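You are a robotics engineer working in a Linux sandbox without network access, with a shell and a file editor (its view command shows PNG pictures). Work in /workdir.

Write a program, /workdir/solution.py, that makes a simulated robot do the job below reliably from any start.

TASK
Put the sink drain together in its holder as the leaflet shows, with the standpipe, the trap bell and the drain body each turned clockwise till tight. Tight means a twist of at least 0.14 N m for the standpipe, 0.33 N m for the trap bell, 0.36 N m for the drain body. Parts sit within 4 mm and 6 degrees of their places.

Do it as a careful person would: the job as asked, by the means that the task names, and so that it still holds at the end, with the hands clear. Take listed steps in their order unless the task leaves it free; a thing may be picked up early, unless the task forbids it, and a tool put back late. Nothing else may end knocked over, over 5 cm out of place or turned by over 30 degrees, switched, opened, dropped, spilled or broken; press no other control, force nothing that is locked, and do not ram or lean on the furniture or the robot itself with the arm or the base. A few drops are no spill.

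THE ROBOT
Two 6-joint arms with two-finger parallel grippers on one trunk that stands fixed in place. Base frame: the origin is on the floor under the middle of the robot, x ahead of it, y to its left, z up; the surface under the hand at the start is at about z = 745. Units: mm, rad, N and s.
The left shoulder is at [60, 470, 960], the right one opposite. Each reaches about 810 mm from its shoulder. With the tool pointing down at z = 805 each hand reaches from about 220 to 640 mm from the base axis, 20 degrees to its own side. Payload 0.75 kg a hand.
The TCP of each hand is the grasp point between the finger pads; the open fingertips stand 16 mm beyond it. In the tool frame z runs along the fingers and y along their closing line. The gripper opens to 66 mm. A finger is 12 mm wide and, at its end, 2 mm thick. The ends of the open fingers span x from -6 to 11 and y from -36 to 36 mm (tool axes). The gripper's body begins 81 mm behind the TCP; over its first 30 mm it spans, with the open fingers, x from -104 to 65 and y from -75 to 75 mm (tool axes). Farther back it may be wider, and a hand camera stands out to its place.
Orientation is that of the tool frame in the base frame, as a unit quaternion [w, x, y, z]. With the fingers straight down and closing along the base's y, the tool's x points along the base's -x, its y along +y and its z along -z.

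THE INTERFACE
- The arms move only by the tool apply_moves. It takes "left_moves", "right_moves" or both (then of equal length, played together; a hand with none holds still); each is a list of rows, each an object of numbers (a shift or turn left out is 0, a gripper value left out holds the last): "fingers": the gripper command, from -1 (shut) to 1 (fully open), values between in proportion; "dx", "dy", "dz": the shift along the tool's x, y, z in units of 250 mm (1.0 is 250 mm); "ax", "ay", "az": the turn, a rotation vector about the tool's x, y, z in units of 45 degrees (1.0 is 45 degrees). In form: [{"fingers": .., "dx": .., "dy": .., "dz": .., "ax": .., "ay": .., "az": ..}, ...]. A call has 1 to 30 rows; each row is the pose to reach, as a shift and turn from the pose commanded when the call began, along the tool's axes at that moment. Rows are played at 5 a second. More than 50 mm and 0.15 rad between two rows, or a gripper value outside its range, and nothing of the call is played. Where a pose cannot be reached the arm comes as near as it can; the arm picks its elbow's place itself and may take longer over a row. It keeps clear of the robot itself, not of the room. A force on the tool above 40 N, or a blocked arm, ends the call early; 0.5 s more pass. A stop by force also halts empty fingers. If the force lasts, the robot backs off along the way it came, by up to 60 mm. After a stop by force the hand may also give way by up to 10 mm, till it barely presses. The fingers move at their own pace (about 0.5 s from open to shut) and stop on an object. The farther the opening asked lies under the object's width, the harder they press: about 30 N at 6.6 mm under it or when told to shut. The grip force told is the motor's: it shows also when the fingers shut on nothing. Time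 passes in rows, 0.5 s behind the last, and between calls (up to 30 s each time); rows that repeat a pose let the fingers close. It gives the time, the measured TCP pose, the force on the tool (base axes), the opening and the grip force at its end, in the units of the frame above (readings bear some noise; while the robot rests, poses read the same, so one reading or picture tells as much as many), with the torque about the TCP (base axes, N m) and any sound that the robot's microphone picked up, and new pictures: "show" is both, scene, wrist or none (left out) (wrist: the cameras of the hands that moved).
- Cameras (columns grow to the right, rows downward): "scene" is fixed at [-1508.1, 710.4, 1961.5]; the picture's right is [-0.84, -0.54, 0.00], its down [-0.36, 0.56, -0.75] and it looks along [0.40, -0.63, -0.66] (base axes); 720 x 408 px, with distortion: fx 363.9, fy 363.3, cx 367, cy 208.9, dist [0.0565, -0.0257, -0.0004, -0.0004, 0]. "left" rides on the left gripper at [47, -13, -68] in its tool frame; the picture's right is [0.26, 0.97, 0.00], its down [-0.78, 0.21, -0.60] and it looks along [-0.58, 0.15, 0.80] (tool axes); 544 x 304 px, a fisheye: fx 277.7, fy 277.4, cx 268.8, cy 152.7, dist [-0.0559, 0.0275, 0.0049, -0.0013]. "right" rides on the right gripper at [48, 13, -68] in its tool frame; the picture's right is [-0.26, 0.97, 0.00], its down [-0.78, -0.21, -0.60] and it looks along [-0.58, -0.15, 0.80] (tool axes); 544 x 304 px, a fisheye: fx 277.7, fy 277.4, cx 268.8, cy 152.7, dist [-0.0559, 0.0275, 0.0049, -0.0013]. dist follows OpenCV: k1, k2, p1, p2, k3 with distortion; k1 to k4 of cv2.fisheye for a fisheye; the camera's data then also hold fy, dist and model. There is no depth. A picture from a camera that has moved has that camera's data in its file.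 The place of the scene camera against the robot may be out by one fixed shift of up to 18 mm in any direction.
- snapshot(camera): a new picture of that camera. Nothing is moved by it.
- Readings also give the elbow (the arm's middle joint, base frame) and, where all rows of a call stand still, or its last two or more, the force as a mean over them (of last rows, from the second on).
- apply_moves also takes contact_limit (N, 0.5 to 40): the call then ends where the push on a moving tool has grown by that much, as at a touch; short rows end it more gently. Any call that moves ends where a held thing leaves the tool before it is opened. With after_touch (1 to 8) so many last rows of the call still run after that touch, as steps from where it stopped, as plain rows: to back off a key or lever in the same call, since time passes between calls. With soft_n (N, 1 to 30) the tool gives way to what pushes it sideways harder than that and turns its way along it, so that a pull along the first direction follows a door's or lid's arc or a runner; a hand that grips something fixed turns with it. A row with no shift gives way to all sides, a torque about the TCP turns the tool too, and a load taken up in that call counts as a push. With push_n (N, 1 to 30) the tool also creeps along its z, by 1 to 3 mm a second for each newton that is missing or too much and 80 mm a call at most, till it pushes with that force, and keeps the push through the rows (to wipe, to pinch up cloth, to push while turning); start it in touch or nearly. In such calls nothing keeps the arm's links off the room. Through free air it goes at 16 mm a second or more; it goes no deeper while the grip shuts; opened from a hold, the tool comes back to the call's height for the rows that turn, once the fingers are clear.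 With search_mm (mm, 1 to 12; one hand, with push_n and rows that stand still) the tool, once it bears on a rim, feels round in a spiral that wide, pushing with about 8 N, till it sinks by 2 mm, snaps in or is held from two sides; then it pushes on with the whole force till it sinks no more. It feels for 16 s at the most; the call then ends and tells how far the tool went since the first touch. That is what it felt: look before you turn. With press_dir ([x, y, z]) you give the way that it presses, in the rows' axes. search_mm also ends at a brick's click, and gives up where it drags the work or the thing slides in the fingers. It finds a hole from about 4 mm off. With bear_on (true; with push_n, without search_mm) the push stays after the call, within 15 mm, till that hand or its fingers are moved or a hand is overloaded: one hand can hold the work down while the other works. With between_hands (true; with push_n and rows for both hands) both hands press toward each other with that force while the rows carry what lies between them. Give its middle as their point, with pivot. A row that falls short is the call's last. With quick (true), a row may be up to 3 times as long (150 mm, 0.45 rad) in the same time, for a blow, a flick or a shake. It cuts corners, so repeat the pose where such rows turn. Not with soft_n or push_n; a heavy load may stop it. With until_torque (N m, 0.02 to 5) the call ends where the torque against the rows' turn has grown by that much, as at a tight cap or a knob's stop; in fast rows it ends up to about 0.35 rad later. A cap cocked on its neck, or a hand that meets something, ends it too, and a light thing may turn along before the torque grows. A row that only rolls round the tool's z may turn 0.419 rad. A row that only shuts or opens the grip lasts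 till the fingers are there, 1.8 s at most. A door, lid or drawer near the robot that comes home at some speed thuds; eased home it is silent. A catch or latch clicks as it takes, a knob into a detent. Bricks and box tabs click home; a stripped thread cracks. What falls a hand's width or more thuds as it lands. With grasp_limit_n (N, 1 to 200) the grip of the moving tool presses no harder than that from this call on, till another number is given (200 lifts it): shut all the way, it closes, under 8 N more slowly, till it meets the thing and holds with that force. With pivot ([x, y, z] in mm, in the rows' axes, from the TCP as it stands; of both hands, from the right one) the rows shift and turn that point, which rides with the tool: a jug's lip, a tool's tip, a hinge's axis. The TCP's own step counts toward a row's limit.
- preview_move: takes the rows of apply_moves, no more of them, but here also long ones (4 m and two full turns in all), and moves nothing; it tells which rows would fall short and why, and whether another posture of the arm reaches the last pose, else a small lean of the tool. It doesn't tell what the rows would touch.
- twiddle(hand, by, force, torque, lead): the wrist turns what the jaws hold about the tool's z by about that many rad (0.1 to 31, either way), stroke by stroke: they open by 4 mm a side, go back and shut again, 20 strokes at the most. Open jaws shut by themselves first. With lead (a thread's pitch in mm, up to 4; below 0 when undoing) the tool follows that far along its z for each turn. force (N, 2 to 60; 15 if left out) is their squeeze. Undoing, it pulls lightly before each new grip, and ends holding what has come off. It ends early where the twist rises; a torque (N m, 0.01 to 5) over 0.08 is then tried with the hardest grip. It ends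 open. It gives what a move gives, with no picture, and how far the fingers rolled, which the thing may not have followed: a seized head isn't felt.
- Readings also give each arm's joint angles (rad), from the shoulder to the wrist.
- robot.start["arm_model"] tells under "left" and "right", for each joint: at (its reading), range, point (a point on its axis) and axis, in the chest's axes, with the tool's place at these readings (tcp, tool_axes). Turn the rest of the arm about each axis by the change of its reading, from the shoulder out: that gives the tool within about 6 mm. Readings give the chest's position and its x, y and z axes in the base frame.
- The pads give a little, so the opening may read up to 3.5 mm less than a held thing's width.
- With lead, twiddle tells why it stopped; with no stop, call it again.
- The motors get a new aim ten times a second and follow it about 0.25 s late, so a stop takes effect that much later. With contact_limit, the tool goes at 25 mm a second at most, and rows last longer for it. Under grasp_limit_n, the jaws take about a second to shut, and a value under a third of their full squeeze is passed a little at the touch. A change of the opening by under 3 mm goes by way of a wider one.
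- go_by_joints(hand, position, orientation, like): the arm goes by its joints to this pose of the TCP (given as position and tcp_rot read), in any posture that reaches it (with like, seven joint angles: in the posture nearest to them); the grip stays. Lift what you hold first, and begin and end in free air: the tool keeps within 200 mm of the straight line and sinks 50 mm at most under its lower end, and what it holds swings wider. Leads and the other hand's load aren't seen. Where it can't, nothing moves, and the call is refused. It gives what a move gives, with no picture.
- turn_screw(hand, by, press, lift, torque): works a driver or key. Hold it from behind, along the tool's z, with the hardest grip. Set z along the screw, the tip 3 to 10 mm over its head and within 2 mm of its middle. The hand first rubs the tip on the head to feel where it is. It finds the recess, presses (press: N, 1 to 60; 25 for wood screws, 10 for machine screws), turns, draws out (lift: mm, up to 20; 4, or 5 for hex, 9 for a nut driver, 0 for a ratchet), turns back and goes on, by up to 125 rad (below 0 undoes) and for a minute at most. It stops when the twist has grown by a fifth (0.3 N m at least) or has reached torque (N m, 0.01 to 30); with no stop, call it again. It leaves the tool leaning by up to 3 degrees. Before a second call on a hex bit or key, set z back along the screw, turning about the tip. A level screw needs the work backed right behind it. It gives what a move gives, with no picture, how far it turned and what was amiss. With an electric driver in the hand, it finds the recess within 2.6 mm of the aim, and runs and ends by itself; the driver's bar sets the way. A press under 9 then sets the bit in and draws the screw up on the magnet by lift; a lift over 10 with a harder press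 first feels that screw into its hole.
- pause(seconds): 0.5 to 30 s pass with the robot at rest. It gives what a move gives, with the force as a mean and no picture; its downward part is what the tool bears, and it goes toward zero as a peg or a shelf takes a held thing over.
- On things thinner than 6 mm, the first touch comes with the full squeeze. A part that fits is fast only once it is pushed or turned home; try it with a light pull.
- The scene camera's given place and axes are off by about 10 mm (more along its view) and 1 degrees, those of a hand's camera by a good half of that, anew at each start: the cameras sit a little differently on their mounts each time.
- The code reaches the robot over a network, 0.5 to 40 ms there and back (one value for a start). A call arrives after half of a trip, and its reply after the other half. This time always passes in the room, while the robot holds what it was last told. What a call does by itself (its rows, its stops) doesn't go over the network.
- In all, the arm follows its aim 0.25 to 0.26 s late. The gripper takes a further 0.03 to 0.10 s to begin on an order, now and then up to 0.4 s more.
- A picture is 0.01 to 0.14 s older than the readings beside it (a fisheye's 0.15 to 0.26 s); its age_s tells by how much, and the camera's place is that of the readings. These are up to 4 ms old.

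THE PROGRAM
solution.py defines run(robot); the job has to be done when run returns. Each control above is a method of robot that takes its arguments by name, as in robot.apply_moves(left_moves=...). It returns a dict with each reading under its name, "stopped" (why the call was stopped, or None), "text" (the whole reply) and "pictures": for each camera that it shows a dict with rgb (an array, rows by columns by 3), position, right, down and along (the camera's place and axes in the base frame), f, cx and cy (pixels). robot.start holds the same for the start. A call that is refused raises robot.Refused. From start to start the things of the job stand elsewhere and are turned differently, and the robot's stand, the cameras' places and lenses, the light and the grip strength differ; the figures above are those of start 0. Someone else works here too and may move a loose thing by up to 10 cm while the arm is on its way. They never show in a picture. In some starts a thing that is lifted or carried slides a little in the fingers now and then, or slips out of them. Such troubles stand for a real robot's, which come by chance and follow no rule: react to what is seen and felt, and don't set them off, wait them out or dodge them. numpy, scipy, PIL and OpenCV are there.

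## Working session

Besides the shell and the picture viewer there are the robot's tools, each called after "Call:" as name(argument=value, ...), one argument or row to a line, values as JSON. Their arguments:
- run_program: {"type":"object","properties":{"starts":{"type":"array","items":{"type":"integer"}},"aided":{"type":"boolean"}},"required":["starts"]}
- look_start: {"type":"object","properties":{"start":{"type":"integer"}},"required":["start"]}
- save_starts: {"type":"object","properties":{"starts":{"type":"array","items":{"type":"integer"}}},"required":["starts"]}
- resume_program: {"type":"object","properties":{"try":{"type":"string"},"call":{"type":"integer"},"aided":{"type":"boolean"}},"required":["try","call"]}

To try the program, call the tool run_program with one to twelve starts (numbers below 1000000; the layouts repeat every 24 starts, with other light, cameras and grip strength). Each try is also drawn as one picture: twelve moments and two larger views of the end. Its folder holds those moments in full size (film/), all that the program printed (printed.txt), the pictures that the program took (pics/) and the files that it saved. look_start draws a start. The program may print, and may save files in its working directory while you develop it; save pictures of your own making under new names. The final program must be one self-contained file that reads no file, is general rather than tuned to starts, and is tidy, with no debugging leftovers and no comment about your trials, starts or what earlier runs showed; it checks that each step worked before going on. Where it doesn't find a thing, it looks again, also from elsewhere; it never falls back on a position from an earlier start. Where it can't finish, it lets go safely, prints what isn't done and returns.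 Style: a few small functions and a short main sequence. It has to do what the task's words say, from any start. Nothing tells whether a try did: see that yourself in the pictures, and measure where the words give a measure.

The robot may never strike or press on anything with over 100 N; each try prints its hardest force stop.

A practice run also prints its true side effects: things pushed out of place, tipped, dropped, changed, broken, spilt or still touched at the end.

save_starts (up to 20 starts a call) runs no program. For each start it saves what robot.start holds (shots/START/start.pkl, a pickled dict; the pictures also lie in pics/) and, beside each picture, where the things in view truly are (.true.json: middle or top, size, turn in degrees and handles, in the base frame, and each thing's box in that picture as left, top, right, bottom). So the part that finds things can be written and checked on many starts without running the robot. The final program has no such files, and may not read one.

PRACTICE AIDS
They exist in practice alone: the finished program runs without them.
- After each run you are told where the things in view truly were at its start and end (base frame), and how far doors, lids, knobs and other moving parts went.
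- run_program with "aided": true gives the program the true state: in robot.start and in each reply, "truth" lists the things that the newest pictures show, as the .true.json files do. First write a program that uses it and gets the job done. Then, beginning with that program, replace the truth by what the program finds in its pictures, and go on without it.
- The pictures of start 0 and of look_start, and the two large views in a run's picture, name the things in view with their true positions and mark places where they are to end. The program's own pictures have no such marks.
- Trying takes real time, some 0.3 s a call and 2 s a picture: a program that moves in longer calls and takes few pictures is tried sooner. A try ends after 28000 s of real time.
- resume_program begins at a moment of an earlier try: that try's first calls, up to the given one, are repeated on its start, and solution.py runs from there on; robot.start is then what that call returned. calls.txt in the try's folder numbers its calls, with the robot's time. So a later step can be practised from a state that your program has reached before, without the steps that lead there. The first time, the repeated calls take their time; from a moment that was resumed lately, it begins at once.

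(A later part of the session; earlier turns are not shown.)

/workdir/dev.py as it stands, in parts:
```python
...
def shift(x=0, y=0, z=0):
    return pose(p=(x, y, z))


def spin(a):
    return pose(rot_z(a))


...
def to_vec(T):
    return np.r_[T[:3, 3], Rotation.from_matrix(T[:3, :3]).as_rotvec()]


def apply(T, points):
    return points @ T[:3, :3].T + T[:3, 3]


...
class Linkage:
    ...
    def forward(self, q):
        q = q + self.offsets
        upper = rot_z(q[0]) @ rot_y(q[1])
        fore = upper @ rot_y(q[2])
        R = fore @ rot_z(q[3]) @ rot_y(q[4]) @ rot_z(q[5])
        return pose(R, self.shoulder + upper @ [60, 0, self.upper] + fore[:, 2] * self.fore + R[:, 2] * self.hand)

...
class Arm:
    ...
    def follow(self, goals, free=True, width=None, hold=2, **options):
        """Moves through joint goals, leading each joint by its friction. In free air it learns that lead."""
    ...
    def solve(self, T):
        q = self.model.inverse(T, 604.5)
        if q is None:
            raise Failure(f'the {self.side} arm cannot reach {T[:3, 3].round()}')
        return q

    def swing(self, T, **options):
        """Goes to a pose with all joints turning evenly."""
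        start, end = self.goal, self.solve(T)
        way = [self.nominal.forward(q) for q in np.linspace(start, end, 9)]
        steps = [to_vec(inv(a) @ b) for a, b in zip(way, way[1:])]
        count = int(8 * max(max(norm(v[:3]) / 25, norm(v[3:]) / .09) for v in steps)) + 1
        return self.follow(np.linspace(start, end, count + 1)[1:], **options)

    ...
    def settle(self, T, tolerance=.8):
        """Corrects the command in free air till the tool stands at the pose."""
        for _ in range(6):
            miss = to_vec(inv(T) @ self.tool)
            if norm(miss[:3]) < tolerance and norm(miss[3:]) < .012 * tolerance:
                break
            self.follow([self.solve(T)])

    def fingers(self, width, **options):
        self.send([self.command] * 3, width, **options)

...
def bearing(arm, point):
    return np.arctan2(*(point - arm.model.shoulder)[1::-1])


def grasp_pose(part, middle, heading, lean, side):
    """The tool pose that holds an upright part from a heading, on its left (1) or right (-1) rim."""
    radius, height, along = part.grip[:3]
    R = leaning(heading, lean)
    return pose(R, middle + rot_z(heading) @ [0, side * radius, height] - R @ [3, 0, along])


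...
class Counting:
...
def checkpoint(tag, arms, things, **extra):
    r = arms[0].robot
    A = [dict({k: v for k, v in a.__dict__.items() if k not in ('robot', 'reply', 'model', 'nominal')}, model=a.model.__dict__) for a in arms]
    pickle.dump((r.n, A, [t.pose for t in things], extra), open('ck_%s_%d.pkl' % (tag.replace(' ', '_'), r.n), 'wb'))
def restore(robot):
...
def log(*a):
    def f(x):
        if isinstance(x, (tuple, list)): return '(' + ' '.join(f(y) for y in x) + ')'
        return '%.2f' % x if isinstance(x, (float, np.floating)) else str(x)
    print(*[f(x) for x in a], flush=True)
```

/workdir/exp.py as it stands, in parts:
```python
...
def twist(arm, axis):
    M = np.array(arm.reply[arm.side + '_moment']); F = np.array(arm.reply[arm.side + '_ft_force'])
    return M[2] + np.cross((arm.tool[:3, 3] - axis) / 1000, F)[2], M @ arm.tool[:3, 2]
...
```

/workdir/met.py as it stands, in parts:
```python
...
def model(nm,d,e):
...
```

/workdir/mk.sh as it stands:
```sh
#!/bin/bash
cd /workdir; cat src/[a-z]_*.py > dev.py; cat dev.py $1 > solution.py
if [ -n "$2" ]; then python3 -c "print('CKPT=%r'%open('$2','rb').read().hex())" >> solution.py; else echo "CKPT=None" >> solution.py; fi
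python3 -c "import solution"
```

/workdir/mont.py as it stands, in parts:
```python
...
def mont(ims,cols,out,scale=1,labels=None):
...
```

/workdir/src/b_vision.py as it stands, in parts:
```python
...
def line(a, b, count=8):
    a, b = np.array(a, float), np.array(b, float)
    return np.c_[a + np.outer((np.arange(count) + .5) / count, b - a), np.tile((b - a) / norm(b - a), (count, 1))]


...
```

```bash
cd /workdir; cat src/y_dev.py src/z_log.py exp.py m4.py
```

```text
def draw(view, items, S=2):
    I = cv2.resize(view.lens['rgb'][:, :, ::-1], None, fx=S, fy=S, interpolation=cv2.INTER_CUBIC)
    for thing, T in items:
        p, n = view.outline(thing, T, [t for t, _ in items if t.pose is not None and t is not thing and _ is t.pose])
        if not len(p): continue
        px = view.project(apply(T, p)); ok = view.sees(px)
        if not ok.any(): continue
        off, c = view.snap(px[ok], n[ok], 2)
        for u, o, w in zip(px[ok], off, c):
            cv2.circle(I, tuple(np.round(((u + .5) * S - .5) * 16).astype(int)), 16, (0, 255, 0) if abs(o) < 1 and w > .2 else (0, 0, 255), -1, cv2.LINE_AA, 4)
    return cv2.rotate(I, cv2.ROTATE_180)
NPIC = [0]
def show(tag, view, items):
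    NPIC[0] += 1
    cv2.imwrite('d%03d_%s.jpg' % (NPIC[0], tag.replace(' ', '_')), draw(view, items))
def deg(v): return v * [1, 1, 1, 57.3, 57.3, 57.3]
def truth_pose(robot, name, reply=None):
    for t in (reply or robot.start)['truth']:
        if t['name'] == name:
            T = pose(rot_z(rad(t['yaw'])), t['centre'][:2] + [t['foot_top_z'][0]])
            return T @ shift(-14) if name == 'trap cup' else T
class Counting:
    def __init__(s, robot): s.r = robot; s.n = 0; s.start = robot.start; s.Refused = robot.Refused
    def __getattr__(s, k):
        f = getattr(s.r, k)
        def g(**kw):
            s.n += 1
            o = f(**kw)
            for l in o['text'].split('\n'):
                if any(w in l for w in ('sound', 'heard', 'click', 'thud', 'crack')): log('SOUND', s.n, l)
            return o
        return g
def checkpoint(tag, arms, things, **extra):
    r = arms[0].robot
    A = [dict({k: v for k, v in a.__dict__.items() if k not in ('robot', 'reply', 'model', 'nominal')}, model=a.model.__dict__) for a in arms]
    pickle.dump((r.n, A, [t.pose for t in things], extra), open('ck_%s_%d.pkl' % (tag.replace(' ', '_'), r.n), 'wb'))
def restore(robot):
    robot.n, A, P, extra = pickle.loads(bytes.fromhex(CKPT))
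    arms = []
    for d in A:
        a = Arm.__new__(Arm); a.__dict__.update(d); a.robot = robot; a.nominal = Linkage(a.side)
        a.model = Linkage(a.side); a.model.__dict__.update(d['model']); a.reply = robot.start; arms.append(a)
    things = make_things()
    for t, p in zip(things, P): t.pose = p
    return arms, things, extra
import pickle
np.set_printoptions(precision=2, suppress=True, linewidth=170, legacy='1.25')
def log(*a):
    def f(x):
        if isinstance(x, (tuple, list)): return '(' + ' '.join(f(y) for y in x) + ')'
        return '%.2f' % x if isinstance(x, (float, np.floating)) else str(x)
    print(*[f(x) for x in a], flush=True)
def observe(obs, target, things, items, tag, dist=230, lean=20, swing=0):
    T = viewpoint(obs, target, dist, rad(swing), rad(lean))
    travel(obs, T, things, width=66)
    v = obs.look(); show(tag, v, items); return v
def pick(arms, part, goal, things):
    arm, take, put, lean, side = plan_grasp(arms, part, goal, things)
    log(part.name, arm.side, np.degrees([take, put, lean]), side)
    others = [t for t in things if t is not part]
    travel(arm, viewpoint(arm, part.pose[:3, 3] + [0, 0, part.grip[1]*.7], 180, take - bearing(arm, part.pose[:3, 3]), 0.2), things, width=66)
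    v = arm.look(); f = fit(part, part.pose, [v], [10, 10, 1, .004, .004, 1e-4], [t for t in others if t.pose is not None])
    log(' seen', f.quality, f.count, deg(to_vec(inv(part.pose) @ f.pose))); 
    part.pose = pose(part.pose[:3, :3], f.pose[:3, 3])
    G = grasp_pose(part, part.pose[:3, 3], take, lean, side)
    travel(arm, shift(z=25) @ G, others, width=part.grip[4]); arm.settle(shift(z=25) @ G)
    arm.line(G, 6); arm.settle(G)
    log(' at', deg(to_vec(inv(G) @ arm.tool)))
    held = inv(arm.tool) @ part.pose
    arm.fingers(0); log(' shut', arm.width, arm.reply[arm.side + '_grip_force'], deg(to_vec(inv(G) @ arm.tool)))
    arm.line(shift(z=25) @ G, 8)
    v = arm.look(); f = fit(part, arm.tool @ held, [v], [3, 3, 3, .06, .06, .001]); show('held', v, [(part, f.pose)])
    log(' held', arm.width, f.quality, f.count, deg(to_vec(inv(arm.tool @ held) @ f.pose)))
    part.pose = None
    return arm, inv(arm.tool) @ f.pose, put - take

def inhand(arm, part, held, tag='held'):
    v = arm.look(); T0 = arm.tool @ held
    fs = [fit(part, shift(z=-d) @ T0, [v], [3, 3, 3, .06, .06, .001], spans=(10, 7, 5, 4, 3, 2, 2)) for d in (0, 3, 6, 9)]
    f = max(fs, key=lambda f: f.quality); show(tag, v, [(part, f.pose)])
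    log(' held', arm.width, f.quality, f.count, deg(to_vec(inv(T0) @ f.pose)))
    return inv(arm.tool) @ f.pose
def bring(arms, part, things, up):
    holder = things[0]
    goal = holder.pose @ shift(z=part.seat); y0 = yaw_of(part.pose)
    arm, held, turn = pick(arms, part, goal, things)
    goal = pose(rot_z(y0 + turn), goal[:3, 3])
    load = apply(held, arc(BULK[part.name][0][0], 0, 12)[:, :3])
    T = shift(z=up) @ goal @ inv(held)
    travel(arm, T, things, load); arm.settle(T)
    held = inhand(arm, part, held)
    arm.settle(shift(z=up) @ goal @ inv(held))
    return arm, held, goal
def lower(arm, held, goal, up, to=-8):
    for z in range(up - 4, to - 1, -4):
        arm.line(shift(z=z) @ goal @ inv(held), 4, free=False, hold=1)
        log(' down', z, deg(to_vec(inv(goal) @ arm.tool @ held)), arm.reply[arm.side + '_ft_force'])
def twist(arm, axis):
    M = np.array(arm.reply[arm.side + '_moment']); F = np.array(arm.reply[arm.side + '_ft_force'])
    return M[2] + np.cross((arm.tool[:3, 3] - axis) / 1000, F)[2], M @ arm.tool[:3, 2]
def stroke(arm, axis, angle, step=10, sink=0):
    T0 = arm.model.forward(arm.goal); M0 = arm.tool
    for a in np.arange(step, angle + .1, step):
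        W = shift(*axis) @ spin(-rad(a)) @ shift(*-axis) @ shift(z=-sink * a / 360)
        arm.line(W @ T0, free=False, hold=1)
        D = arm.tool @ inv(W @ M0)
        log('  ', a, apply(D, axis) - axis + [0, 0, -sink * a / 360], np.degrees(to_vec(D)[3:]), twist(arm, axis), arm.reply[arm.side + '_ft_force'], arm.width)
def run(robot):
    robot=Counting(robot)
    arms=[Arm(robot,'left'),Arm(robot,'right')];things=make_things();holder=things[0]
    calibrate(arms,holder)
    for t in things[1:]: t.pose = truth_pose(robot, t.name)
    checkpoint('calib',arms,things)
    part=things[1]
    arm,held,goal=bring(arms,part,things,32);lower(arm,held,goal,32,-4)
    arm.line(goal @ inv(held), free=False)
    arm.fingers(part.grip[4]); arm.line(shift(z=40) @ arm.tool); part.pose = goal;park(arm)
    checkpoint('cup',arms,things)
    part=things[2]
    arm,held,goal=bring(arms,part,things,12);lower(arm,held,goal,12,-4)
    checkpoint('pipe',arms,things,held=held,goal=goal)
    axis=goal[:3,3]
    stroke(arm,axis,50)
    for k in range(5):
        arm.fingers(46)
        z=(arm.tool@held)[2,3]
        h=bearing(arm,axis)
        G=grasp_pose(part,np.r_[axis[:2],z],h+rad(60),rad(30),0)
        arm.swing(G);arm.settle(G);held=inv(arm.tool)@shift(*axis[:2],z);arm.fingers(0)
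        log('stroke',k,z,robot.n)
        arm.line(shift(z=-3)@arm.tool,free=False)
        stroke(arm,axis,120,20,2)
        checkpoint('pipe',arms,things,held=held,goal=goal)
```

```bash
cd /workdir; ls runs/009_start0; cat runs/009_start0/printed.txt | cut -c1-220 | head -120; ls runs/009_start0/pics | head -50
```

```text
calls.txt
ck_calib_48.pkl
ck_cup_86.pkl
ck_pipe_110.pkl
ck_pipe_131.pkl
ck_pipe_147.pkl
ck_pipe_163.pkl
ck_pipe_176.pkl
ck_pipe_192.pkl
d001_held.jpg
d002_held.jpg
d003_held.jpg
d004_held.jpg
film
film.png
pics
printed.txt
solution.py
holder left [415.93  80.96 952.15] (0.74 145 [  9.68 -46.74  -3.46   0.65   0.03   0.61])
holder left [359.83  96.09 861.89] (0.92 162 [ 8.07 -6.94 -0.32  0.56 -0.59 -1.23])
holder left [452.51  72.1  881.35] None
holder left [350.09 -10.11 846.96] (0.90 157 [-0.94  1.48  0.5   0.04 -0.1  -0.03])
holder left [397.33  69.53 820.13] (0.86 147 [-0.61  0.34 -0.27  0.03 -0.16 -0.21])
holder left [357.83  50.99 825.58] (0.88 149 [ 0.09  0.4  -0.16  0.02 -0.15 -0.02])
holder left [444.78  30.65 862.02] (0.76 152 [ 0.24  0.22  0.54 -0.37 -0.09 -0.05])
holder left [388.47 -13.63 862.02] (0.73 156 [ 0.33 -0.54  0.28 -0.04 -0.19 -0.2 ])
holder left [431.46  52.36 828.47] None
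holder left [370.28   5.11 828.47] (0.87 144 [-0.09  0.17  0.17  0.01  0.01  0.04])
holder right [364.89 -99.71 952.15] (0.82 170 [-0.94  1.79  5.58 -2.15  1.21 -2.23])
holder right [ 352.2  -117.04  861.89] (0.94 171 [ 1.64 -0.84 -0.67  0.41  0.11 -0.17])
holder right [348.63 -13.63 881.35] (0.89 170 [-3.92 -1.54 -0.48 -0.28  0.35  0.2 ])
holder right [452.2  -94.73 846.96] (0.86 144 [-0.39 -0.26  0.55  0.04  0.16 -0.16])
holder right [365.77 -65.83 820.13] (0.77 136 [ 0.89 -1.34  0.25 -0.33  0.17  1.01])
holder right [393.69 -99.71 825.58] (0.87 160 [ 0.05  0.34  0.08  0.04 -0.12 -0.25])
holder right [394.51 -10.56 862.02] (0.75 148 [ 0.32  0.07 -0.04 -0.02  0.15 -0.06])
holder right [449.21 -56.48 862.02] (0.78 141 [-0.16 -0.13  0.13  0.2  -0.37 -0.03])
holder right [375.24 -29.07 828.47] (0.86 142 [-0.22  0.22  0.01  0.09 -0.06 -0.1 ])
holder right [434.74 -78.43 828.47] (0.86 128 [ 0.16  0.25  0.08 -0.02  0.03  0.01])
calib [440.18 -11.26 745.  ] -90.04 [[ 0.81  0.14  0.15 -0.71  0.04  0.61  0.18 -0.04  0.19  0.58 -0.18 -0.14 -0.06  0.76 -0.35 -0.1   0.93  0.88]
 [ 0.91  0.34 -0.37 -0.93  0.08 -0.59 -0.18  0.04 -0.37 -0.06 -0.03  0.16  0.55 -0.2   0.89 -0.54  0.44  0.08]] 0.39
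trap cup left [-30.17 -57.21  25.  ] 1
 seen 0.95 130 [ 0.87 -0.87 -1.01 -0.13  0.22 -0.  ]
 at [-0.37 -0.12 -0.63  0.04  0.03  0.27]
 shut 2.60 29.90 [-0.51 -0.5  -0.63 -0.14  0.04  0.25]
 held 2.60 0.91 52 [-0.37 -0.13 -0.15  0.34  0.45 -0.  ]
 held 2.60 0.86 52 [-0.35  0.25 -0.2   0.28  0.25  0.  ]
 down 28 [-0.51 -0.47 27.39 -0.1   0.06 -0.  ] (3.30 -3.00 3.20)
 down 24 [-0.83 -0.61 23.68 -0.12  0.13  0.03] (3.80 -3.00 4.20)
 down 20 [-0.96 -0.48 19.02 -0.1   0.14  0.15] (-0.40 1.10 2.70)
 down 16 [-0.73 -0.2  14.7  -0.01  0.1   0.2 ] (0.50 0.40 2.50)
 down 12 [-1.02 -0.79 10.58 -0.33  0.25  0.48] (-4.60 4.90 2.10)
 down 8 [-0.75 -0.65  7.01 -0.32  0.26  0.51] (0.30 0.00 3.00)
 down 4 [-0.74 -0.53  2.59 -0.26  0.35  0.38] (1.60 -1.70 3.00)
 down 0 [-0.81 -0.42 -0.85 -0.21  0.35  0.33] (-0.50 2.20 4.90)
 down -4 [ 0.24  0.8  -1.01  0.1   0.09  0.28] (5.00 -3.80 7.70)
standpipe right [91.01 50.33 25.  ] 0
 seen 0.99 71 [-0.78  1.69  0.06 -0.07 -0.    0.  ]
 at [ 0.54  0.36 -0.05 -0.27  0.1   0.05]
 shut 31.50 29.90 [ 0.5   0.35 -0.12 -0.27  0.09  0.05]
 held 31.50 0.90 50 [ 0.42 -0.24 -0.06 -0.38  0.6  -0.  ]
 held 31.50 0.86 50 [ 0.01  0.1   0.02 -0.09 -0.09 -0.  ]
 down 8 [-1.07 -0.28  8.03 -0.02  0.22 -0.04] (-7.00 -8.10 1.50)
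 down 4 [-0.87  0.36  3.21  0.28  0.36 -0.05] (-0.50 -1.90 2.80)
 down 0 [-0.44 -0.85  0.65 -0.03  0.36 -0.  ] (2.90 2.20 6.20)
 down -4 [-0.1  -0.85  0.24 -0.09  0.31 -0.01] (-1.10 -0.10 11.30)
   10.00 [-0.32  1.08 -0.09] [ 0.35 -0.29  0.42] (0.04 0.01) (-5.50 -7.30 4.00) 31.20
   20.00 [-0.11  0.87 -0.41] [ 0.24 -0.37  0.48] (0.04 0.02) (-10.30 -13.60 4.60) 31.20
   30.00 [-0.06  1.02 -0.44] [ 0.23 -0.36  0.36] (0.09 -0.04) (-10.50 -14.30 5.00) 31.30
   40.00 [-0.04  1.16 -0.68] [ 0.16 -0.29  0.31] (0.13 -0.05) (-9.90 -15.80 4.90) 31.30
   50.00 [-0.04  1.   -0.69] [ 0.28 -0.58  0.57] (0.10 -0.12) (-11.20 -15.20 4.50) 31.30
stroke 0 789.11 124
   20.00 [-0.02  0.96  0.09] [ 0.12 -0.05  0.2 ] (0.18 -0.04) (13.20 10.80 -3.40) 31.70
   40.00 [ 0.02  0.83 -0.1 ] [ 0.46 -0.21  0.27] (0.06 -0.02) (7.40 7.40 -5.00) 31.70
   60.00 [0.55 0.71 0.27] [ 0.25 -0.17  0.17] (0.01 0.02) (7.20 6.20 -5.20) 31.70
   80.00 [ 0.2  -0.01 -0.13] [ 0.24 -0.16  0.38] (0.11 -0.06) (-7.70 -12.40 2.20) 31.40
   100.00 [ 1.08 -0.26 -0.08] [ 0.4  -0.11  0.52] (0.14 -0.13) (-8.80 -14.30 3.30) 31.40
   120.00 [ 0.74 -0.07 -0.38] [0.34 0.01 0.55] (0.17 -0.13) (-8.70 -16.30 2.80) 31.40
stroke 1 785.13 140
   20.00 [ 0.01  0.44 -0.24] [ 0.07  0.28 -0.56] (0.14 0.01) (9.10 7.10 1.00) 30.60
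   40.00 [-0.04  0.37 -0.3 ] [ 0.1   0.23 -0.39] (0.11 0.00) (7.00 4.70 2.20) 30.60
   60.00 [-0.2   0.64 -0.35] [ 0.3   0.15 -0.24] (0.03 -0.03) (7.10 5.60 0.70) 30.60
   80.00 [-1.02 -0.23 -0.63] [ 0.26 -0.16 -0.4 ] (0.10 -0.01) (-9.00 -12.80 4.60) 30.60
   100.00 [-0.44  0.42 -0.59] [ 0.39 -0.36 -0.29] (0.10 -0.03) (-7.20 -12.70 4.70) 30.70
   120.00 [-0.4   0.69 -0.75] [ 0.41 -0.17 -0.29] (0.15 -0.11) (-9.60 -16.40 4.40) 30.40
stroke 2 778.85 156
   20.00 [ 0.06  0.54 -0.15] [-0.08  0.11  0.04] (0.15 0.02) (12.40 10.00 -2.60) 30.20
   40.00 [ 0.04  0.22 -0.  ] [ 0.31  0.39 -0.05] (0.14 -0.07) (10.80 10.70 -4.90) 29.80
   60.00 [ 0.12  0.41 -0.02] [ 0.26  0.41 -0.29] (-0.03 0.04) (8.40 8.20 -3.50) 29.80
   80.00 [-0.77 -0.17 -0.57] [ 0.21  0.02 -0.08] (0.10 -0.02) (-7.40 -11.80 3.30) 29.80
   100.00 [-0.07 -0.17 -0.21] [ 0.59  0.16 -0.16] (0.13 -0.05) (-6.90 -13.80 2.20) 29.80
   120.00 [-0.07 -0.15 -0.53] [ 0.63  0.03 -0.31] (0.19 -0.15) (-8.30 -16.80 3.40) 29.80
stroke 3 776.99 169
   20.00 [ 0.75  0.67 -0.15] [-0.06  0.11 -0.08] (0.16 0.01) (8.80 5.40 4.30) 30.10
   40.00 [ 0.83  0.96 -0.48] [0.22 0.22 0.46] (0.13 -0.02) (6.40 3.60 5.60) 30.20
   60.00 [ 0.74  0.96 -0.39] [0.12 0.13 0.16] (-0.01 0.01) (2.00 2.30 4.10) 30.10
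   80.00 [ 0.68  0.69 -0.48] [0.12 0.08 0.11] (0.08 0.00) (-6.60 -11.00 5.20) 30.10
   100.00 [ 0.77  0.48 -0.5 ] [ 0.23 -0.07  0.51] (0.13 -0.02) (-7.20 -12.80 5.90) 30.10
   120.00 [ 0.47  0.33 -0.83] [0.16 0.37 0.4 ] (0.19 -0.10) (-10.20 -16.70 6.50) 30.10
stroke 4 774.58 185
   20.00 [ 0.44  0.86 -0.22] [0.15 0.12 0.34] (0.17 0.00) (7.50 5.30 8.10) 30.80
   40.00 [ 0.55  1.01 -0.36] [0.08 0.13 0.11] (0.09 0.03) (7.80 5.10 6.60) 30.80
   60.00 [ 0.95  1.22 -0.57] [-0.11 -0.14  0.51] (0.14 -0.17) (4.10 3.40 8.10) 30.80
   80.00 [ 0.99  1.12 -0.84] [ 0.56 -0.48  0.42] (0.10 0.06) (-7.20 -11.00 9.00) 30.80
   100.00 [ 0.69  0.72 -0.91] [ 0.34 -0.08  0.62] (0.13 -0.04) (-6.30 -12.80 9.30) 30.50
   120.00 [ 0.9   0.57 -1.18] [ 0.24 -0.11  0.89] (0.15 -0.12) (-9.10 -16.70 10.60) 30.50
000_left.json
000_left.png
000_right.json
000_right.png
000_scene.json
000_scene.png
008_left.json
008_left.png
010_left.json
010_left.png
013_left.json
013_left.png
016_left.json
016_left.png
019_left.json
019_left.png
021_left.json
021_left.png
024_left.json
024_left.png
027_left.json
027_left.png
030_left.json
030_left.png
032_left.json
032_left.png
038_right.json
038_right.png
041_right.json
041_right.png
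043_right.json
043_right.png
047_right.json
047_right.png
050_right.json
050_right.png
052_right.json
052_right.png
055_right.json
055_right.png
058_right.json
058_right.png
061_right.json
061_right.png
063_right.json
063_right.png
068_left.json
068_left.png
079_left.json
079_left.png
```

```bash
cd /workdir; ls v | head -100; ls shots/0 shots/0/pics; cat shots/0/pics/*scene.true.json | head -100
```

```text
a.png
b.png
shots/0:
pics
start.pkl

shots/0/pics:
000_left.json
000_left.png
000_left.true.json
000_right.json
000_right.png
000_right.true.json
000_scene.json
000_scene.png
000_scene.true.json
{"time_s": 0.0, "things": [{"name": "trap cup", "centre": [439.0, 241.0, 778.0], "size": [136.0, 108.0, 66.0], "yaw": -63.0, "tilt": 0, "foot_top_z": [745.0, 811.0], "box": [74, 190, 104, 211]}, {"name": "gasket", "centre": [332.0, -247.0, 759.0], "size": [109.0, 109.0, 5.0], "yaw": -71.0, "tilt": 0, "foot_top_z": [757.0, 762.0], "box": [178, 156, 190, 167]}, {"name": "strainer basket", "centre": [485.0, -254.0, 763.0], "size": [92.0, 92.0, 36.0], "yaw": -119.0, "tilt": 0, "foot_top_z": [745.0, 781.0], "box": [163, 146, 181, 158]}, {"name": "splash guard", "centre": [289.0, -50.0, 758.0], "size": [92.0, 92.0, 27.0], "yaw": 99.0, "tilt": 0, "foot_top_z": [745.0, 772.0], "box": [155, 177, 169, 185]}, {"name": "standpipe", "centre": [438.0, -141.0, 767.0], "size": [33.0, 31.0, 44.0], "yaw": 175.0, "tilt": 0, "foot_top_z": [745.0, 789.0], "box": [156, 159, 165, 168]}, {"name": "trap bell", "centre": [295.0, 65.0, 774.0], "size": [58.0, 58.0, 58.0], "yaw": -94.0, "tilt": 0, "foot_top_z": [745.0, 803.0], "box": [134, 183, 148, 196]}, {"name": "drain body", "centre": [647.0, -311.0, 792.0], "size": [120.0, 120.0, 95.0], "yaw": -16.0, "tilt": 0, "foot_top_z": [745.0, 840.0], "box":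 [148, 125, 175, 148]}, {"name": "gasket rest", "centre": [332.0, -247.0, 751.0], "size": [124.0, 66.0, 12.0], "yaw": -71.0, "tilt": 0, "foot_top_z": [745.0, 757.0], "box": [178, 158, 192, 169]}, {"name": "leaflet", "centre": [716.0, 66.0, 878.0], "size": [420.0, 193.0, 265.0], "yaw": -85.0, "tilt": 0, "foot_top_z": [745.0, 1010.0], "box": [21, 108, 142, 196]}, {"name": "valve plate", "centre": [361.0, -515.0, 750.0], "size": [136.0, 122.0, 10.0], "yaw": -90.0, "tilt": 0, "foot_top_z": [745.0, 755.0], "box": [215, 137, 235, 148]}, {"name": "dark post", "centre": [525.0, -555.0, 824.0], "size": [23.0, 23.0, 118.0], "yaw": -90.0, "tilt": 0, "foot_top_z": [765.0, 883.0], "box": [203, 112, 211, 130]}, {"name": "pale post", "centre": [585.0, -555.0, 827.0], "size": [19.0, 19.0, 124.0], "yaw": -90.0, "tilt": 0, "foot_top_z": [765.0, 889.0], "box": [196, 109, 204, 127]}]}
```

```bash
cd /workdir; ls runs/002_start1 runs/002_start1/pics runs/003_start0/pics runs/004_start0/pics pics | head -100; tail -30 runs/009_start0/calls.txt | cut -c1-200
```

```text
pics:

runs/002_start1:
pics

runs/002_start1/pics:
000_left.json
000_left.png
000_right.json
000_right.png
000_scene.json
000_scene.png

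runs/003_start0/pics:
000_left.json
000_left.png
000_right.json
000_right.png
000_scene.json
000_scene.png
002_left.json
002_left.png
004_left.json
004_left.png
006_left.json
006_left.png
009_left.json
009_left.png
011_left.json
011_left.png
013_left.json
013_left.png
015_left.json
015_left.png
018_left.json
018_left.png
019_left.json
019_left.png

runs/004_start0/pics:
000_left.json
000_left.png
000_right.json
000_right.png
000_scene.json
000_scene.png
002_left.json
002_left.png
003_left.json
003_left.png
005_left.json
005_left.png
006_left.json
006_left.png
007_left.json
007_left.png
009_left.json
009_left.png
010_left.json
010_left.png
012_left.json
012_left.png
016_left.json
016_left.png
017_left.json
017_left.png
018_left.json
018_left.png
020_left.json
020_left.png
021_left.json
021_left.png
029_right.json
029_right.png
030_right.json
030_right.png
031_right.json
031_right.png
033_right.json
033_right.png
034_right.json
034_right.png
035_right.json
035_right.png
037_right.json
037_right.png
038_right.json
038_right.png
042_right.json
042_right.png
043_right.json
043_right.png
045_right.json
045_right.png
046_right.json
046_right.png
048_right.json
048_right.png
049_right.json
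049_right.png
163 322.1 s apply_moves
164 323.4 s apply_moves
165 329.8 s apply_moves
166 331.1 s apply_moves
167 332.4 s apply_moves
168 333.7 s apply_moves
169 335.0 s apply_moves
170 336.2 s apply_moves
171 337.9 s apply_moves
172 339.6 s apply_moves
173 341.3 s apply_moves
174 343.0 s apply_moves
175 344.8 s apply_moves
176 346.5 s apply_moves
177 347.8 s apply_moves
178 354.1 s apply_moves
179 355.4 s apply_moves
180 356.8 s apply_moves
181 358.1 s apply_moves
182 359.4 s apply_moves
183 360.7 s apply_moves
184 362.1 s apply_moves
185 363.4 s apply_moves
186 364.6 s apply_moves
187 366.3 s apply_moves
188 368.0 s apply_moves
189 369.7 s apply_moves
190 371.4 s apply_moves
191 373.2 s apply_moves
192 374.9 s apply_moves
```

View /workdir/start0/pics/000_left.png

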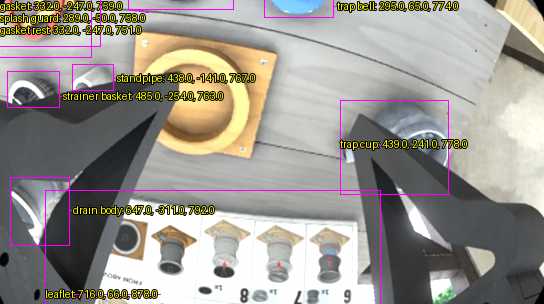

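```bash
cd /workdir; cat mont.py; python3 mont.py v/a.png 4 0.8 runs/003_start0/pics/*_left.png
```

```text
import sys,cv2,numpy as np
def mont(ims,cols,out,scale=1,labels=None):
    ims=[cv2.imread(i) if isinstance(i,str) else i for i in ims]
    ims=[cv2.resize(i,None,fx=scale,fy=scale,interpolation=cv2.INTER_CUBIC) for i in ims]
    h=max(i.shape[0] for i in ims);w=max(i.shape[1] for i in ims)
    rows=(len(ims)+cols-1)//cols
    M=np.zeros((rows*h,cols*w,3),np.uint8)
    for k,i in enumerate(ims):
        if labels: cv2.putText(i,str(labels[k]),(4,14),0,0.5,(0,255,255),1)
        M[k//cols*h:k//cols*h+i.shape[0],k%cols*w:k%cols*w+i.shape[1]]=i
    cv2.imwrite(out,M)
if __name__=='__main__':
    fs=sys.argv[4:]
    mont(fs,int(sys.argv[2]),sys.argv[1],float(sys.argv[3]),[f.split('/')[-1][:-4] for f in fs])
```

View /workdir/v/a.png

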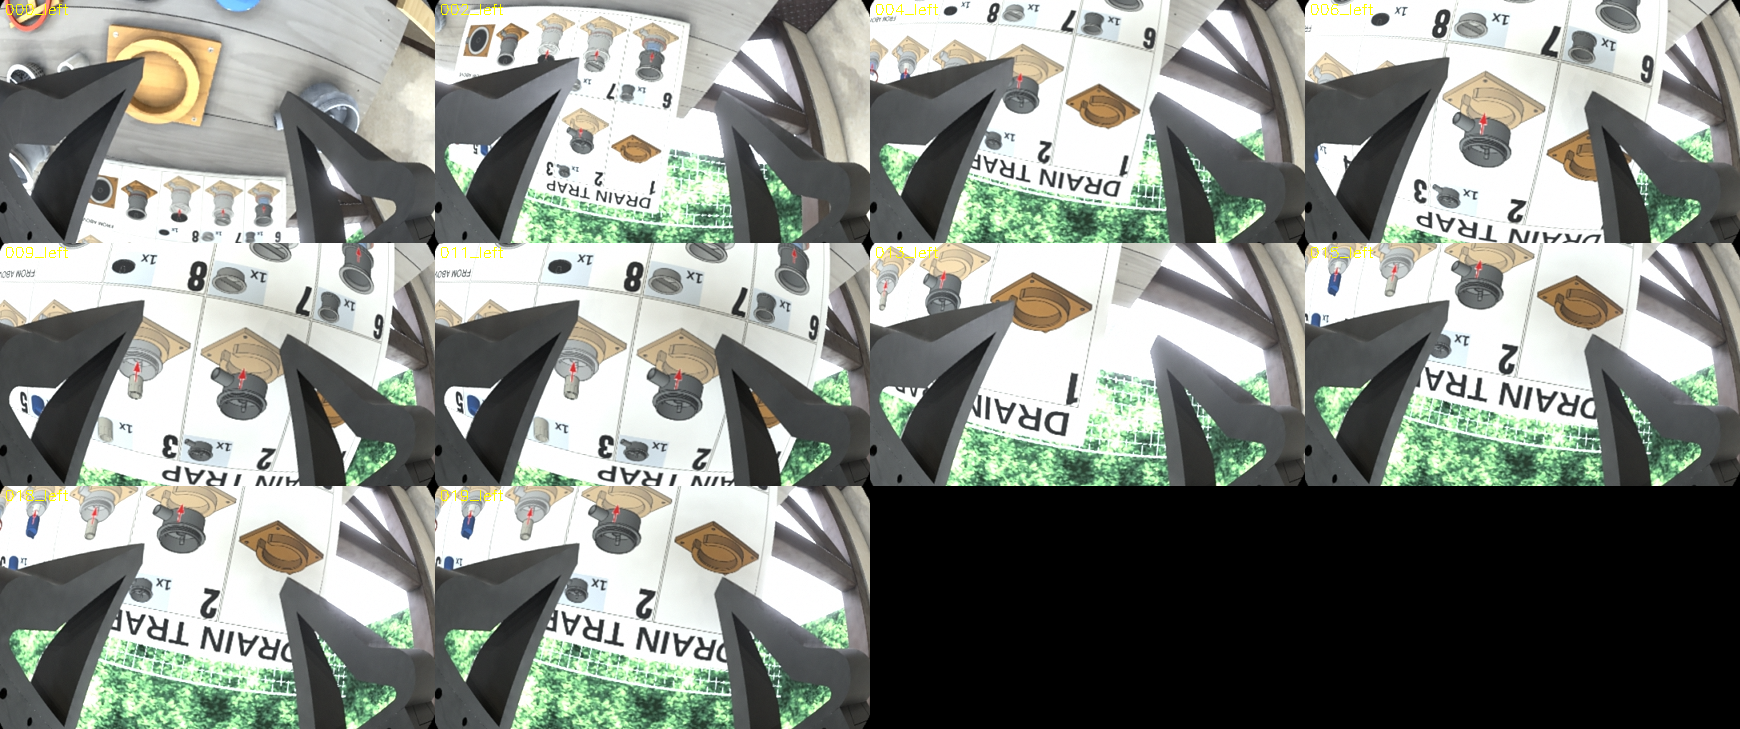

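```bash
cd /workdir; python3 - <<'E'
import cv2,glob
from mont import mont
fs=sorted(glob.glob('runs/004_start0/pics/*_*.png'))
fs=[f for f in fs if 'scene' not in f]
mont([cv2.rotate(cv2.imread(f),cv2.ROTATE_180) for f in fs],5,'v/a.png',0.7,[f[-13:-4] for f in fs])
E
```

```text
(no output)
```

View /workdir/v/a.png

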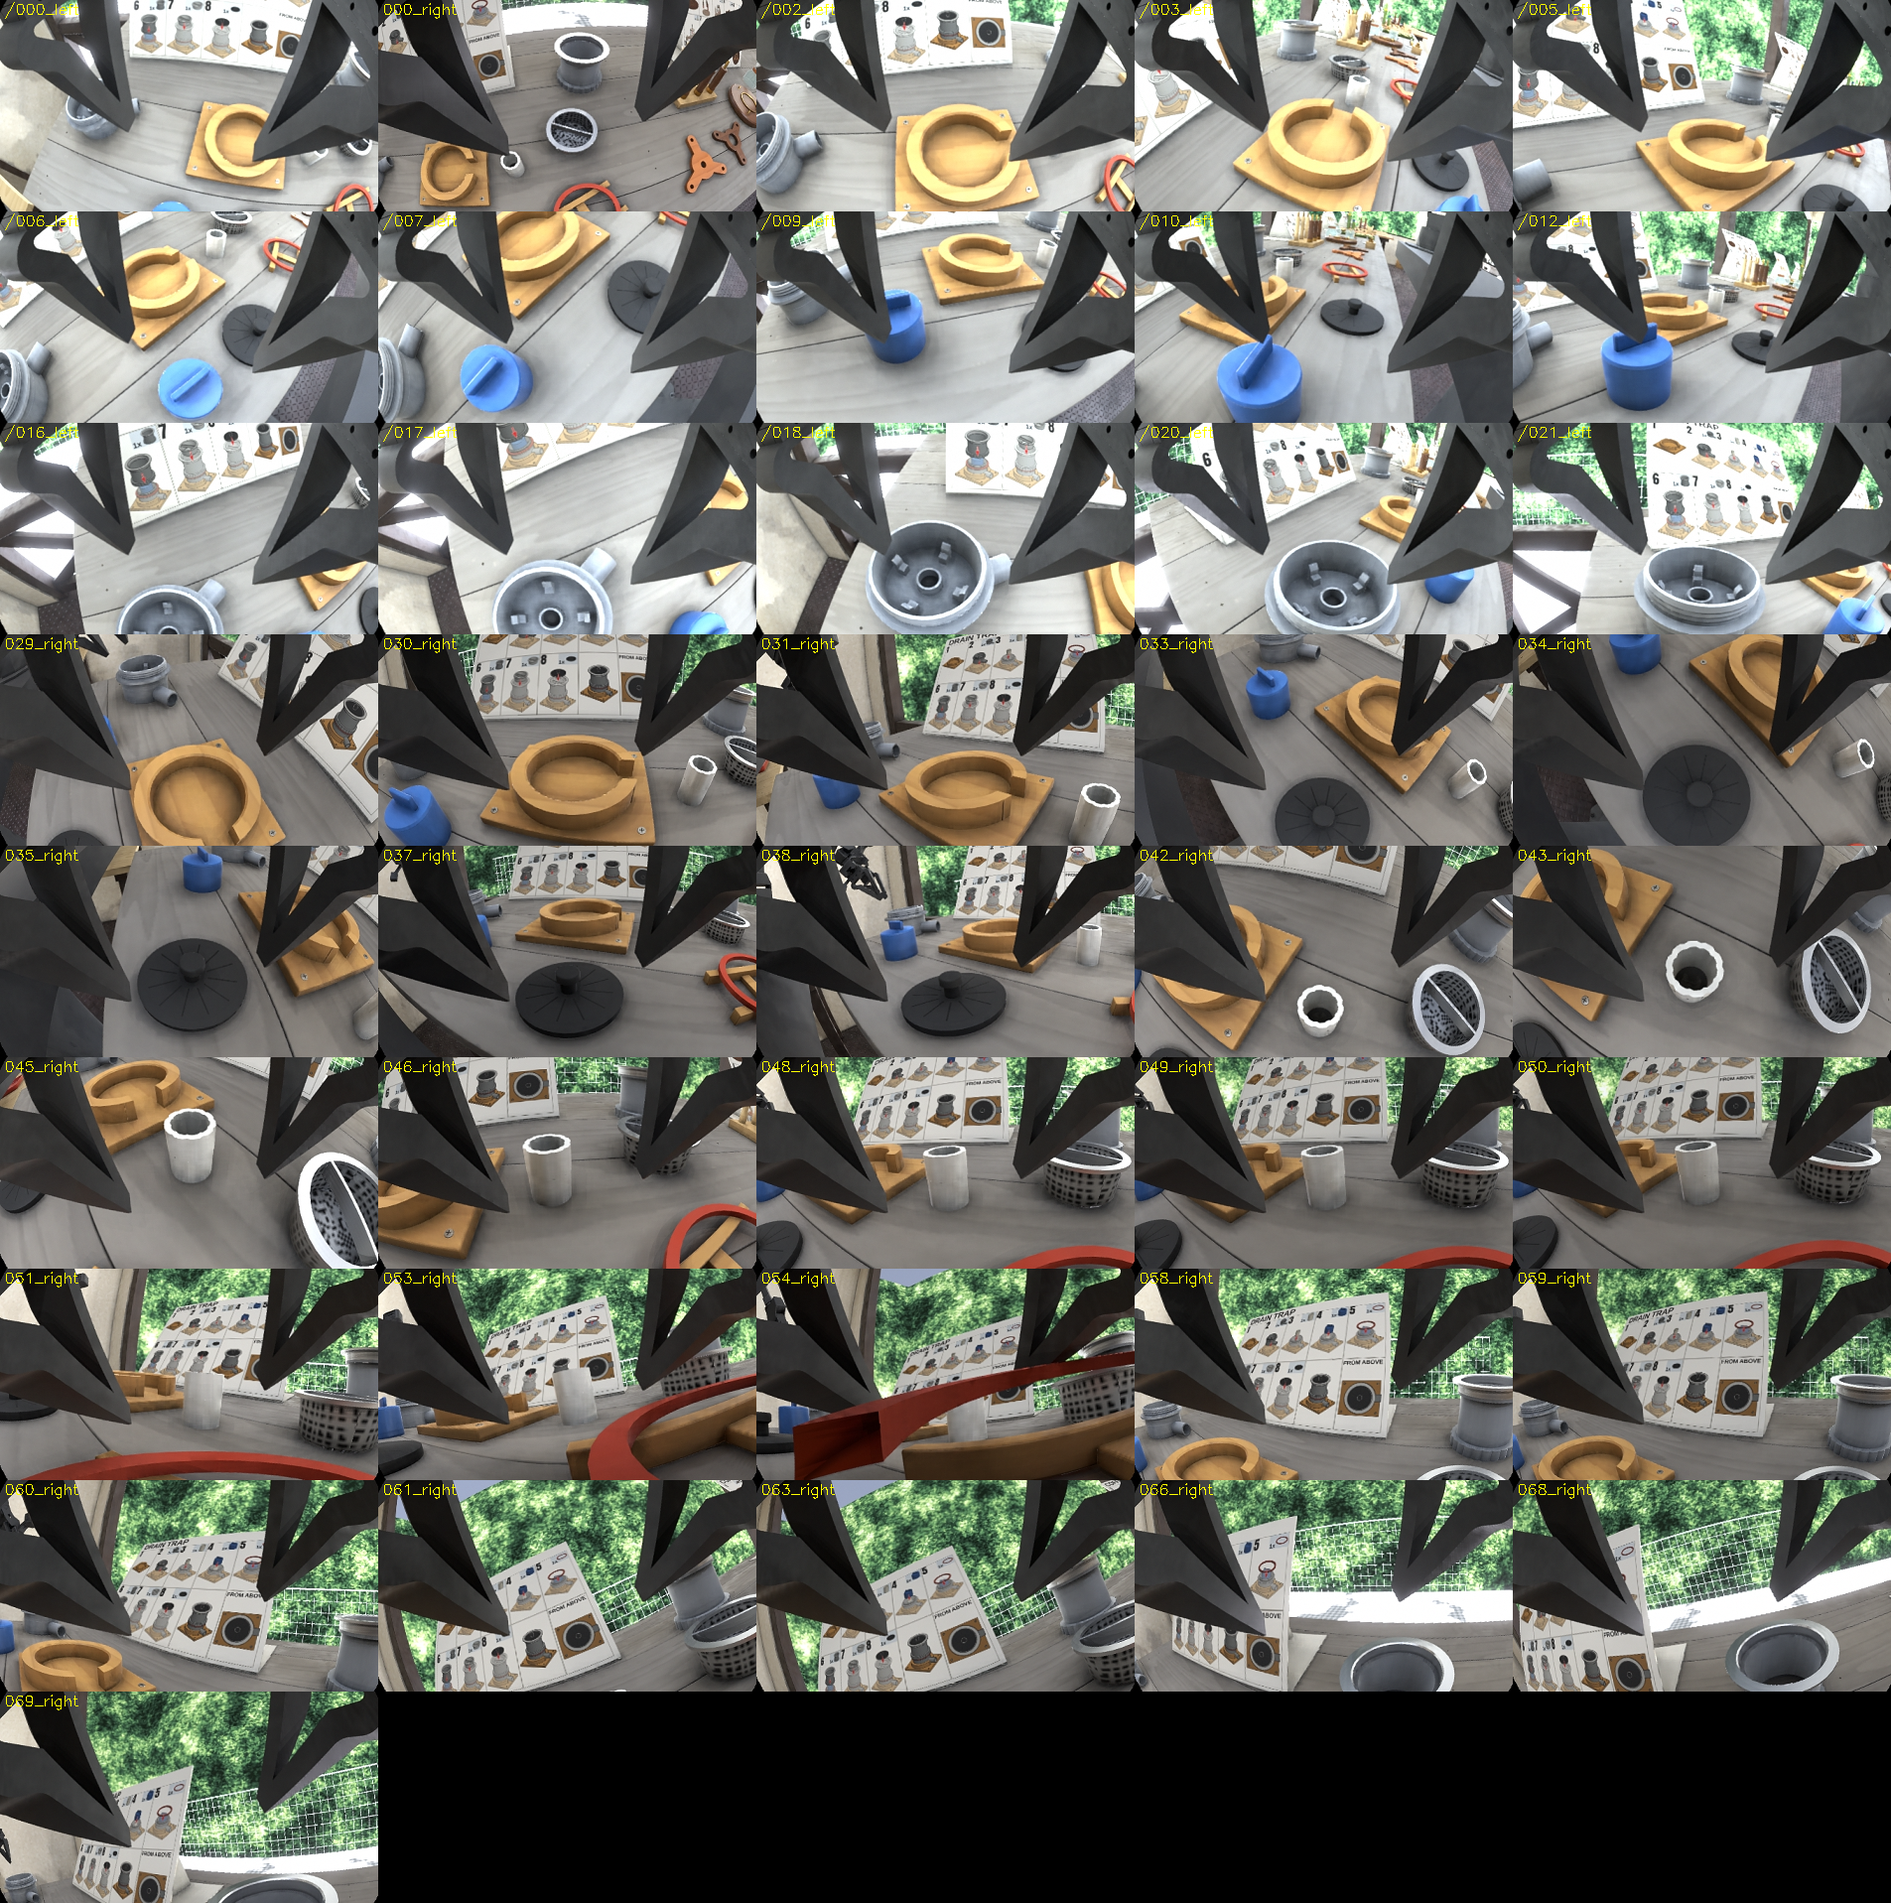

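```bash
cd /workdir; cat >> exp.py <<'E'
def tr(arm, *names):
    r = arm.robot.snapshot(camera=arm.side)
    return [(t['name'][-4:], t['centre'], t['yaw'], t['tilt'], t['foot_top_z'][0]) for t in r['truth'] if t['name'] in names]
def stroke2(arm, axis, angle, name, step=20, sink=0, every=1, **opt):
    T0 = arm.model.forward(arm.goal); M0 = arm.tool
    for k, a in enumerate(np.arange(step, angle + .1, step)):
        W = shift(*axis) @ spin(-rad(a)) @ shift(*-axis) @ shift(z=-sink * a / 360)
        W0 = [shift(*axis) @ spin(-rad(b)) @ shift(*-axis) @ shift(z=-sink * b / 360) for b in np.linspace(a - step, a, int(step / 4) + 1)[1:]]
        ok = arm.follow([arm.solve(w @ T0) for w in W0], free=False, hold=1, **opt)
        D = arm.tool @ inv(W @ M0)
        log('  ', a, apply(D, axis) - axis + [0, 0, -sink * a / 360], np.degrees(to_vec(D)[3:]), twist(arm, axis), arm.reply[arm.side + '_ft_force'], arm.width, tr(arm, name) if (k + 1) % every == 0 else '')
        if not ok: return
E
cat > m5.py <<'E'
def run(robot):
    robot=Counting(robot)
    arms,things,ex=restore(robot);holder=things[0];part=things[2];arm=arms[1];goal=ex['goal'];held=ex['held']
    axis=goal[:3,3]
    log(tr(arm,'standpipe','trap cup'))
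    stroke2(arm,axis,50,'standpipe',25)
    for k in range(5):
        arm.fingers(46)
        h=bearing(arm,axis)
        G=grasp_pose(part,axis-[0,0,1],h+rad(60),rad(30),0)
        arm.swing(G);arm.settle(G);log(tr(arm,'standpipe'));arm.fingers(0)
        log('stroke',k,robot.n,tr(arm,'standpipe'))
        arm.line(shift(z=-2)@arm.tool,free=False)
        stroke2(arm,axis,120,'standpipe',30,2)
        checkpoint('pipe',arms,things,held=held,goal=goal)
    log(arm.reply['text'])
E
cat exp.py m5.py > m.py; ./mk.sh m.py runs/009_start0/ck_pipe_110.pkl
```

```text
(no output)
```

Call:
resume_program(
  try="009_start0",
  call=110,
  aided=true,
)

```text
start 0: the program ran to its end; ended at 358 s after 98 calls; force stops 0; side effects: dr pipe is still touched; picture: runs/010_start0/film.png
truly, at the start (base frame, mm): trap cup middle [439.0, 241.0, 778.0], turned -63.0 degrees; gasket middle [332.0, -247.0, 759.0], turned -71.0 degrees; strainer basket middle [485.0, -254.0, 763.0], turned -119.0 degrees; splash guard middle [289.0, -50.0, 758.0], turned 99.0 degrees; standpipe middle [438.0, -141.0, 767.0], turned 175.0 degrees; trap bell middle [295.0, 65.0, 774.0], turned -94.0 degrees; drain body middle [647.0, -311.0, 792.0], turned -16.0 degrees; gasket rest middle [332.0, -247.0, 751.0], turned -71.0 degrees; leaflet middle [716.0, 66.0, 878.0], turned -85.0 degrees; valve plate middle [361.0, -515.0, 750.0], turned -90.0 degrees; dark post middle [525.0, -555.0, 824.0], turned -90.0 degrees; pale post middle [585.0, -555.0, 827.0], turned -90.0 degrees
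truly, at the end (base frame, mm): trap cup middle [441.0, -24.0, 790.0], turned -92.0 degrees; gasket middle [332.0, -247.0, 759.0], turned -71.0 degrees; strainer basket middle [485.0, -254.0, 763.0], turned -119.0 degrees; splash guard middle [289.0, -50.0, 758.0], turned 99.0 degrees; standpipe middle [441.0, -10.0, 812.0], turned -149.0 degrees; trap bell middle [295.0, 65.0, 774.0], turned -94.0 degrees; drain body middle [647.0, -311.0, 792.0], turned -16.0 degrees; gasket rest middle [332.0, -247.0, 751.0], turned -71.0 degrees; leaflet middle [716.0, 66.0, 878.0], turned -85.0 degrees
((pipe (440.00 -9.00 813.00) 179.00 0 791.00))
   60.00 [ 0.52  0.16 -0.12] [-0.01  0.08 -0.23] (0.05 0.02) (9.40 10.50 -0.90) 31.60 ((pipe (440.00 -9.00 813.00) 149.00 0 791.00))
   90.00 [-0.53 -0.99 -0.41] [ 0.2  -0.05 -0.08] (0.13 0.02) (-6.70 -11.90 3.30) 31.60 ((pipe (439.00 -10.00 813.00) 120.00 0 791.00))
   120.00 [-0.01 -0.46 -0.48] [ 0.31 -0.2   0.11] (0.17 -0.05) (-7.50 -14.30 3.70) 31.60 ((pipe (441.00 -9.00 813.00) 90.00 0 791.00))
((pipe (439.00 -10.00 813.00) 93.00 0 791.00))
stroke 3 178 ((pipe (440.00 -10.00 813.00) 92.00 0 791.00))
   30.00 [ 0.12  0.6  -0.05] [-0.1   0.25 -0.16] (-0.02 -0.04) (5.90 5.00 -0.40) 31.70 ((pipe (440.00 -9.00 813.00) 62.00 0 791.00))
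   60.00 [-0.36  0.53 -0.47] [-0.06  0.45 -0.09] (0.02 0.00) (9.50 9.40 0.70) 31.70 ((pipe (440.00 -9.00 813.00) 32.00 0 791.00))
   90.00 [-0.02  0.02 -0.59] [ 0.19  0.07 -0.46] (0.12 0.04) (-7.70 -11.60 2.20) 31.70 ((pipe (440.00 -10.00 812.00) 2.00 0 790.00))
   120.00 [-0.11  0.04 -0.84] [ 0.34 -0.04  0.16] (0.22 -0.11) (-9.30 -16.80 3.80) 31.70 ((pipe (440.00 -10.00 812.00) -27.00 0 790.00))
((pipe (439.00 -10.00 812.00) -25.00 0 790.00))
stroke 4 198 ((pipe (441.00 -9.00 812.00) -28.00 0 790.00))
   30.00 [-0.3   1.   -0.16] [-0.22  0.35  0.13] (0.13 0.01) (8.30 6.40 5.10) 30.60 ((pipe (440.00 -9.00 812.00) -59.00 0 790.00))
   60.00 [-0.23  1.24 -0.35] [-0.02  0.22 -0.3 ] (0.02 0.14) (7.40 7.30 2.80) 30.60 ((pipe (440.00 -9.00 812.00) -90.00 0 790.00))
   90.00 [-0.04  0.42 -0.46] [0.23 0.13 0.3 ] (0.10 -0.00) (-7.10 -12.20 2.90) 30.60 ((pipe (440.00 -10.00 812.00) -119.00 0 790.00))
   120.00 [ 0.39  0.52 -0.73] [0.29 0.06 0.28] (0.12 -0.01) (-8.30 -16.70 3.20) 30.60 ((pipe (441.00 -10.00 812.00) -149.00 0 790.00))
t: 358.1
left_position: [342.5, 372.2, 1009.1]
left_tcp_rot: [0.023, 0.17, 0.985, 0.009]
left_ft_force: [0.4, 0.2, 0.1]
left_moment: [-0.01, 0.0, -0.02]
left_gripper_width: 21.8
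left_grip_force: 0.1
left_joint angles: [0.351, -0.208, 0.0, 1.972, -0.028, 1.339, 0.016]
left_elbow: [55.6, 468.5, 1266.8]
right_position: [441.8, -14.4, 832.4]
right_tcp_rot: [0.245, 0.106, 0.964, -0.009]
right_ft_force: [-8.3, -16.7, 3.2]
right_moment: [0.24, 0.04, 0.15]
right_gripper_width: 30.6
right_grip_force: 29.8
right_joint angles: [1.021, 0.871, 0.0, 1.038, -0.517, 1.084, 1.45]
right_elbow: [200.2, -242.0, 1109.5]
right joints allow a turn about the tool's z of: [1.571, -4.363]
chest position: [-0.1, 0.0, 960.0]
chest axes: [[1.0, 0.0, 0.0], [0.0, 1.0, 0.0], [0.0, 0.0, 1.0]]
```

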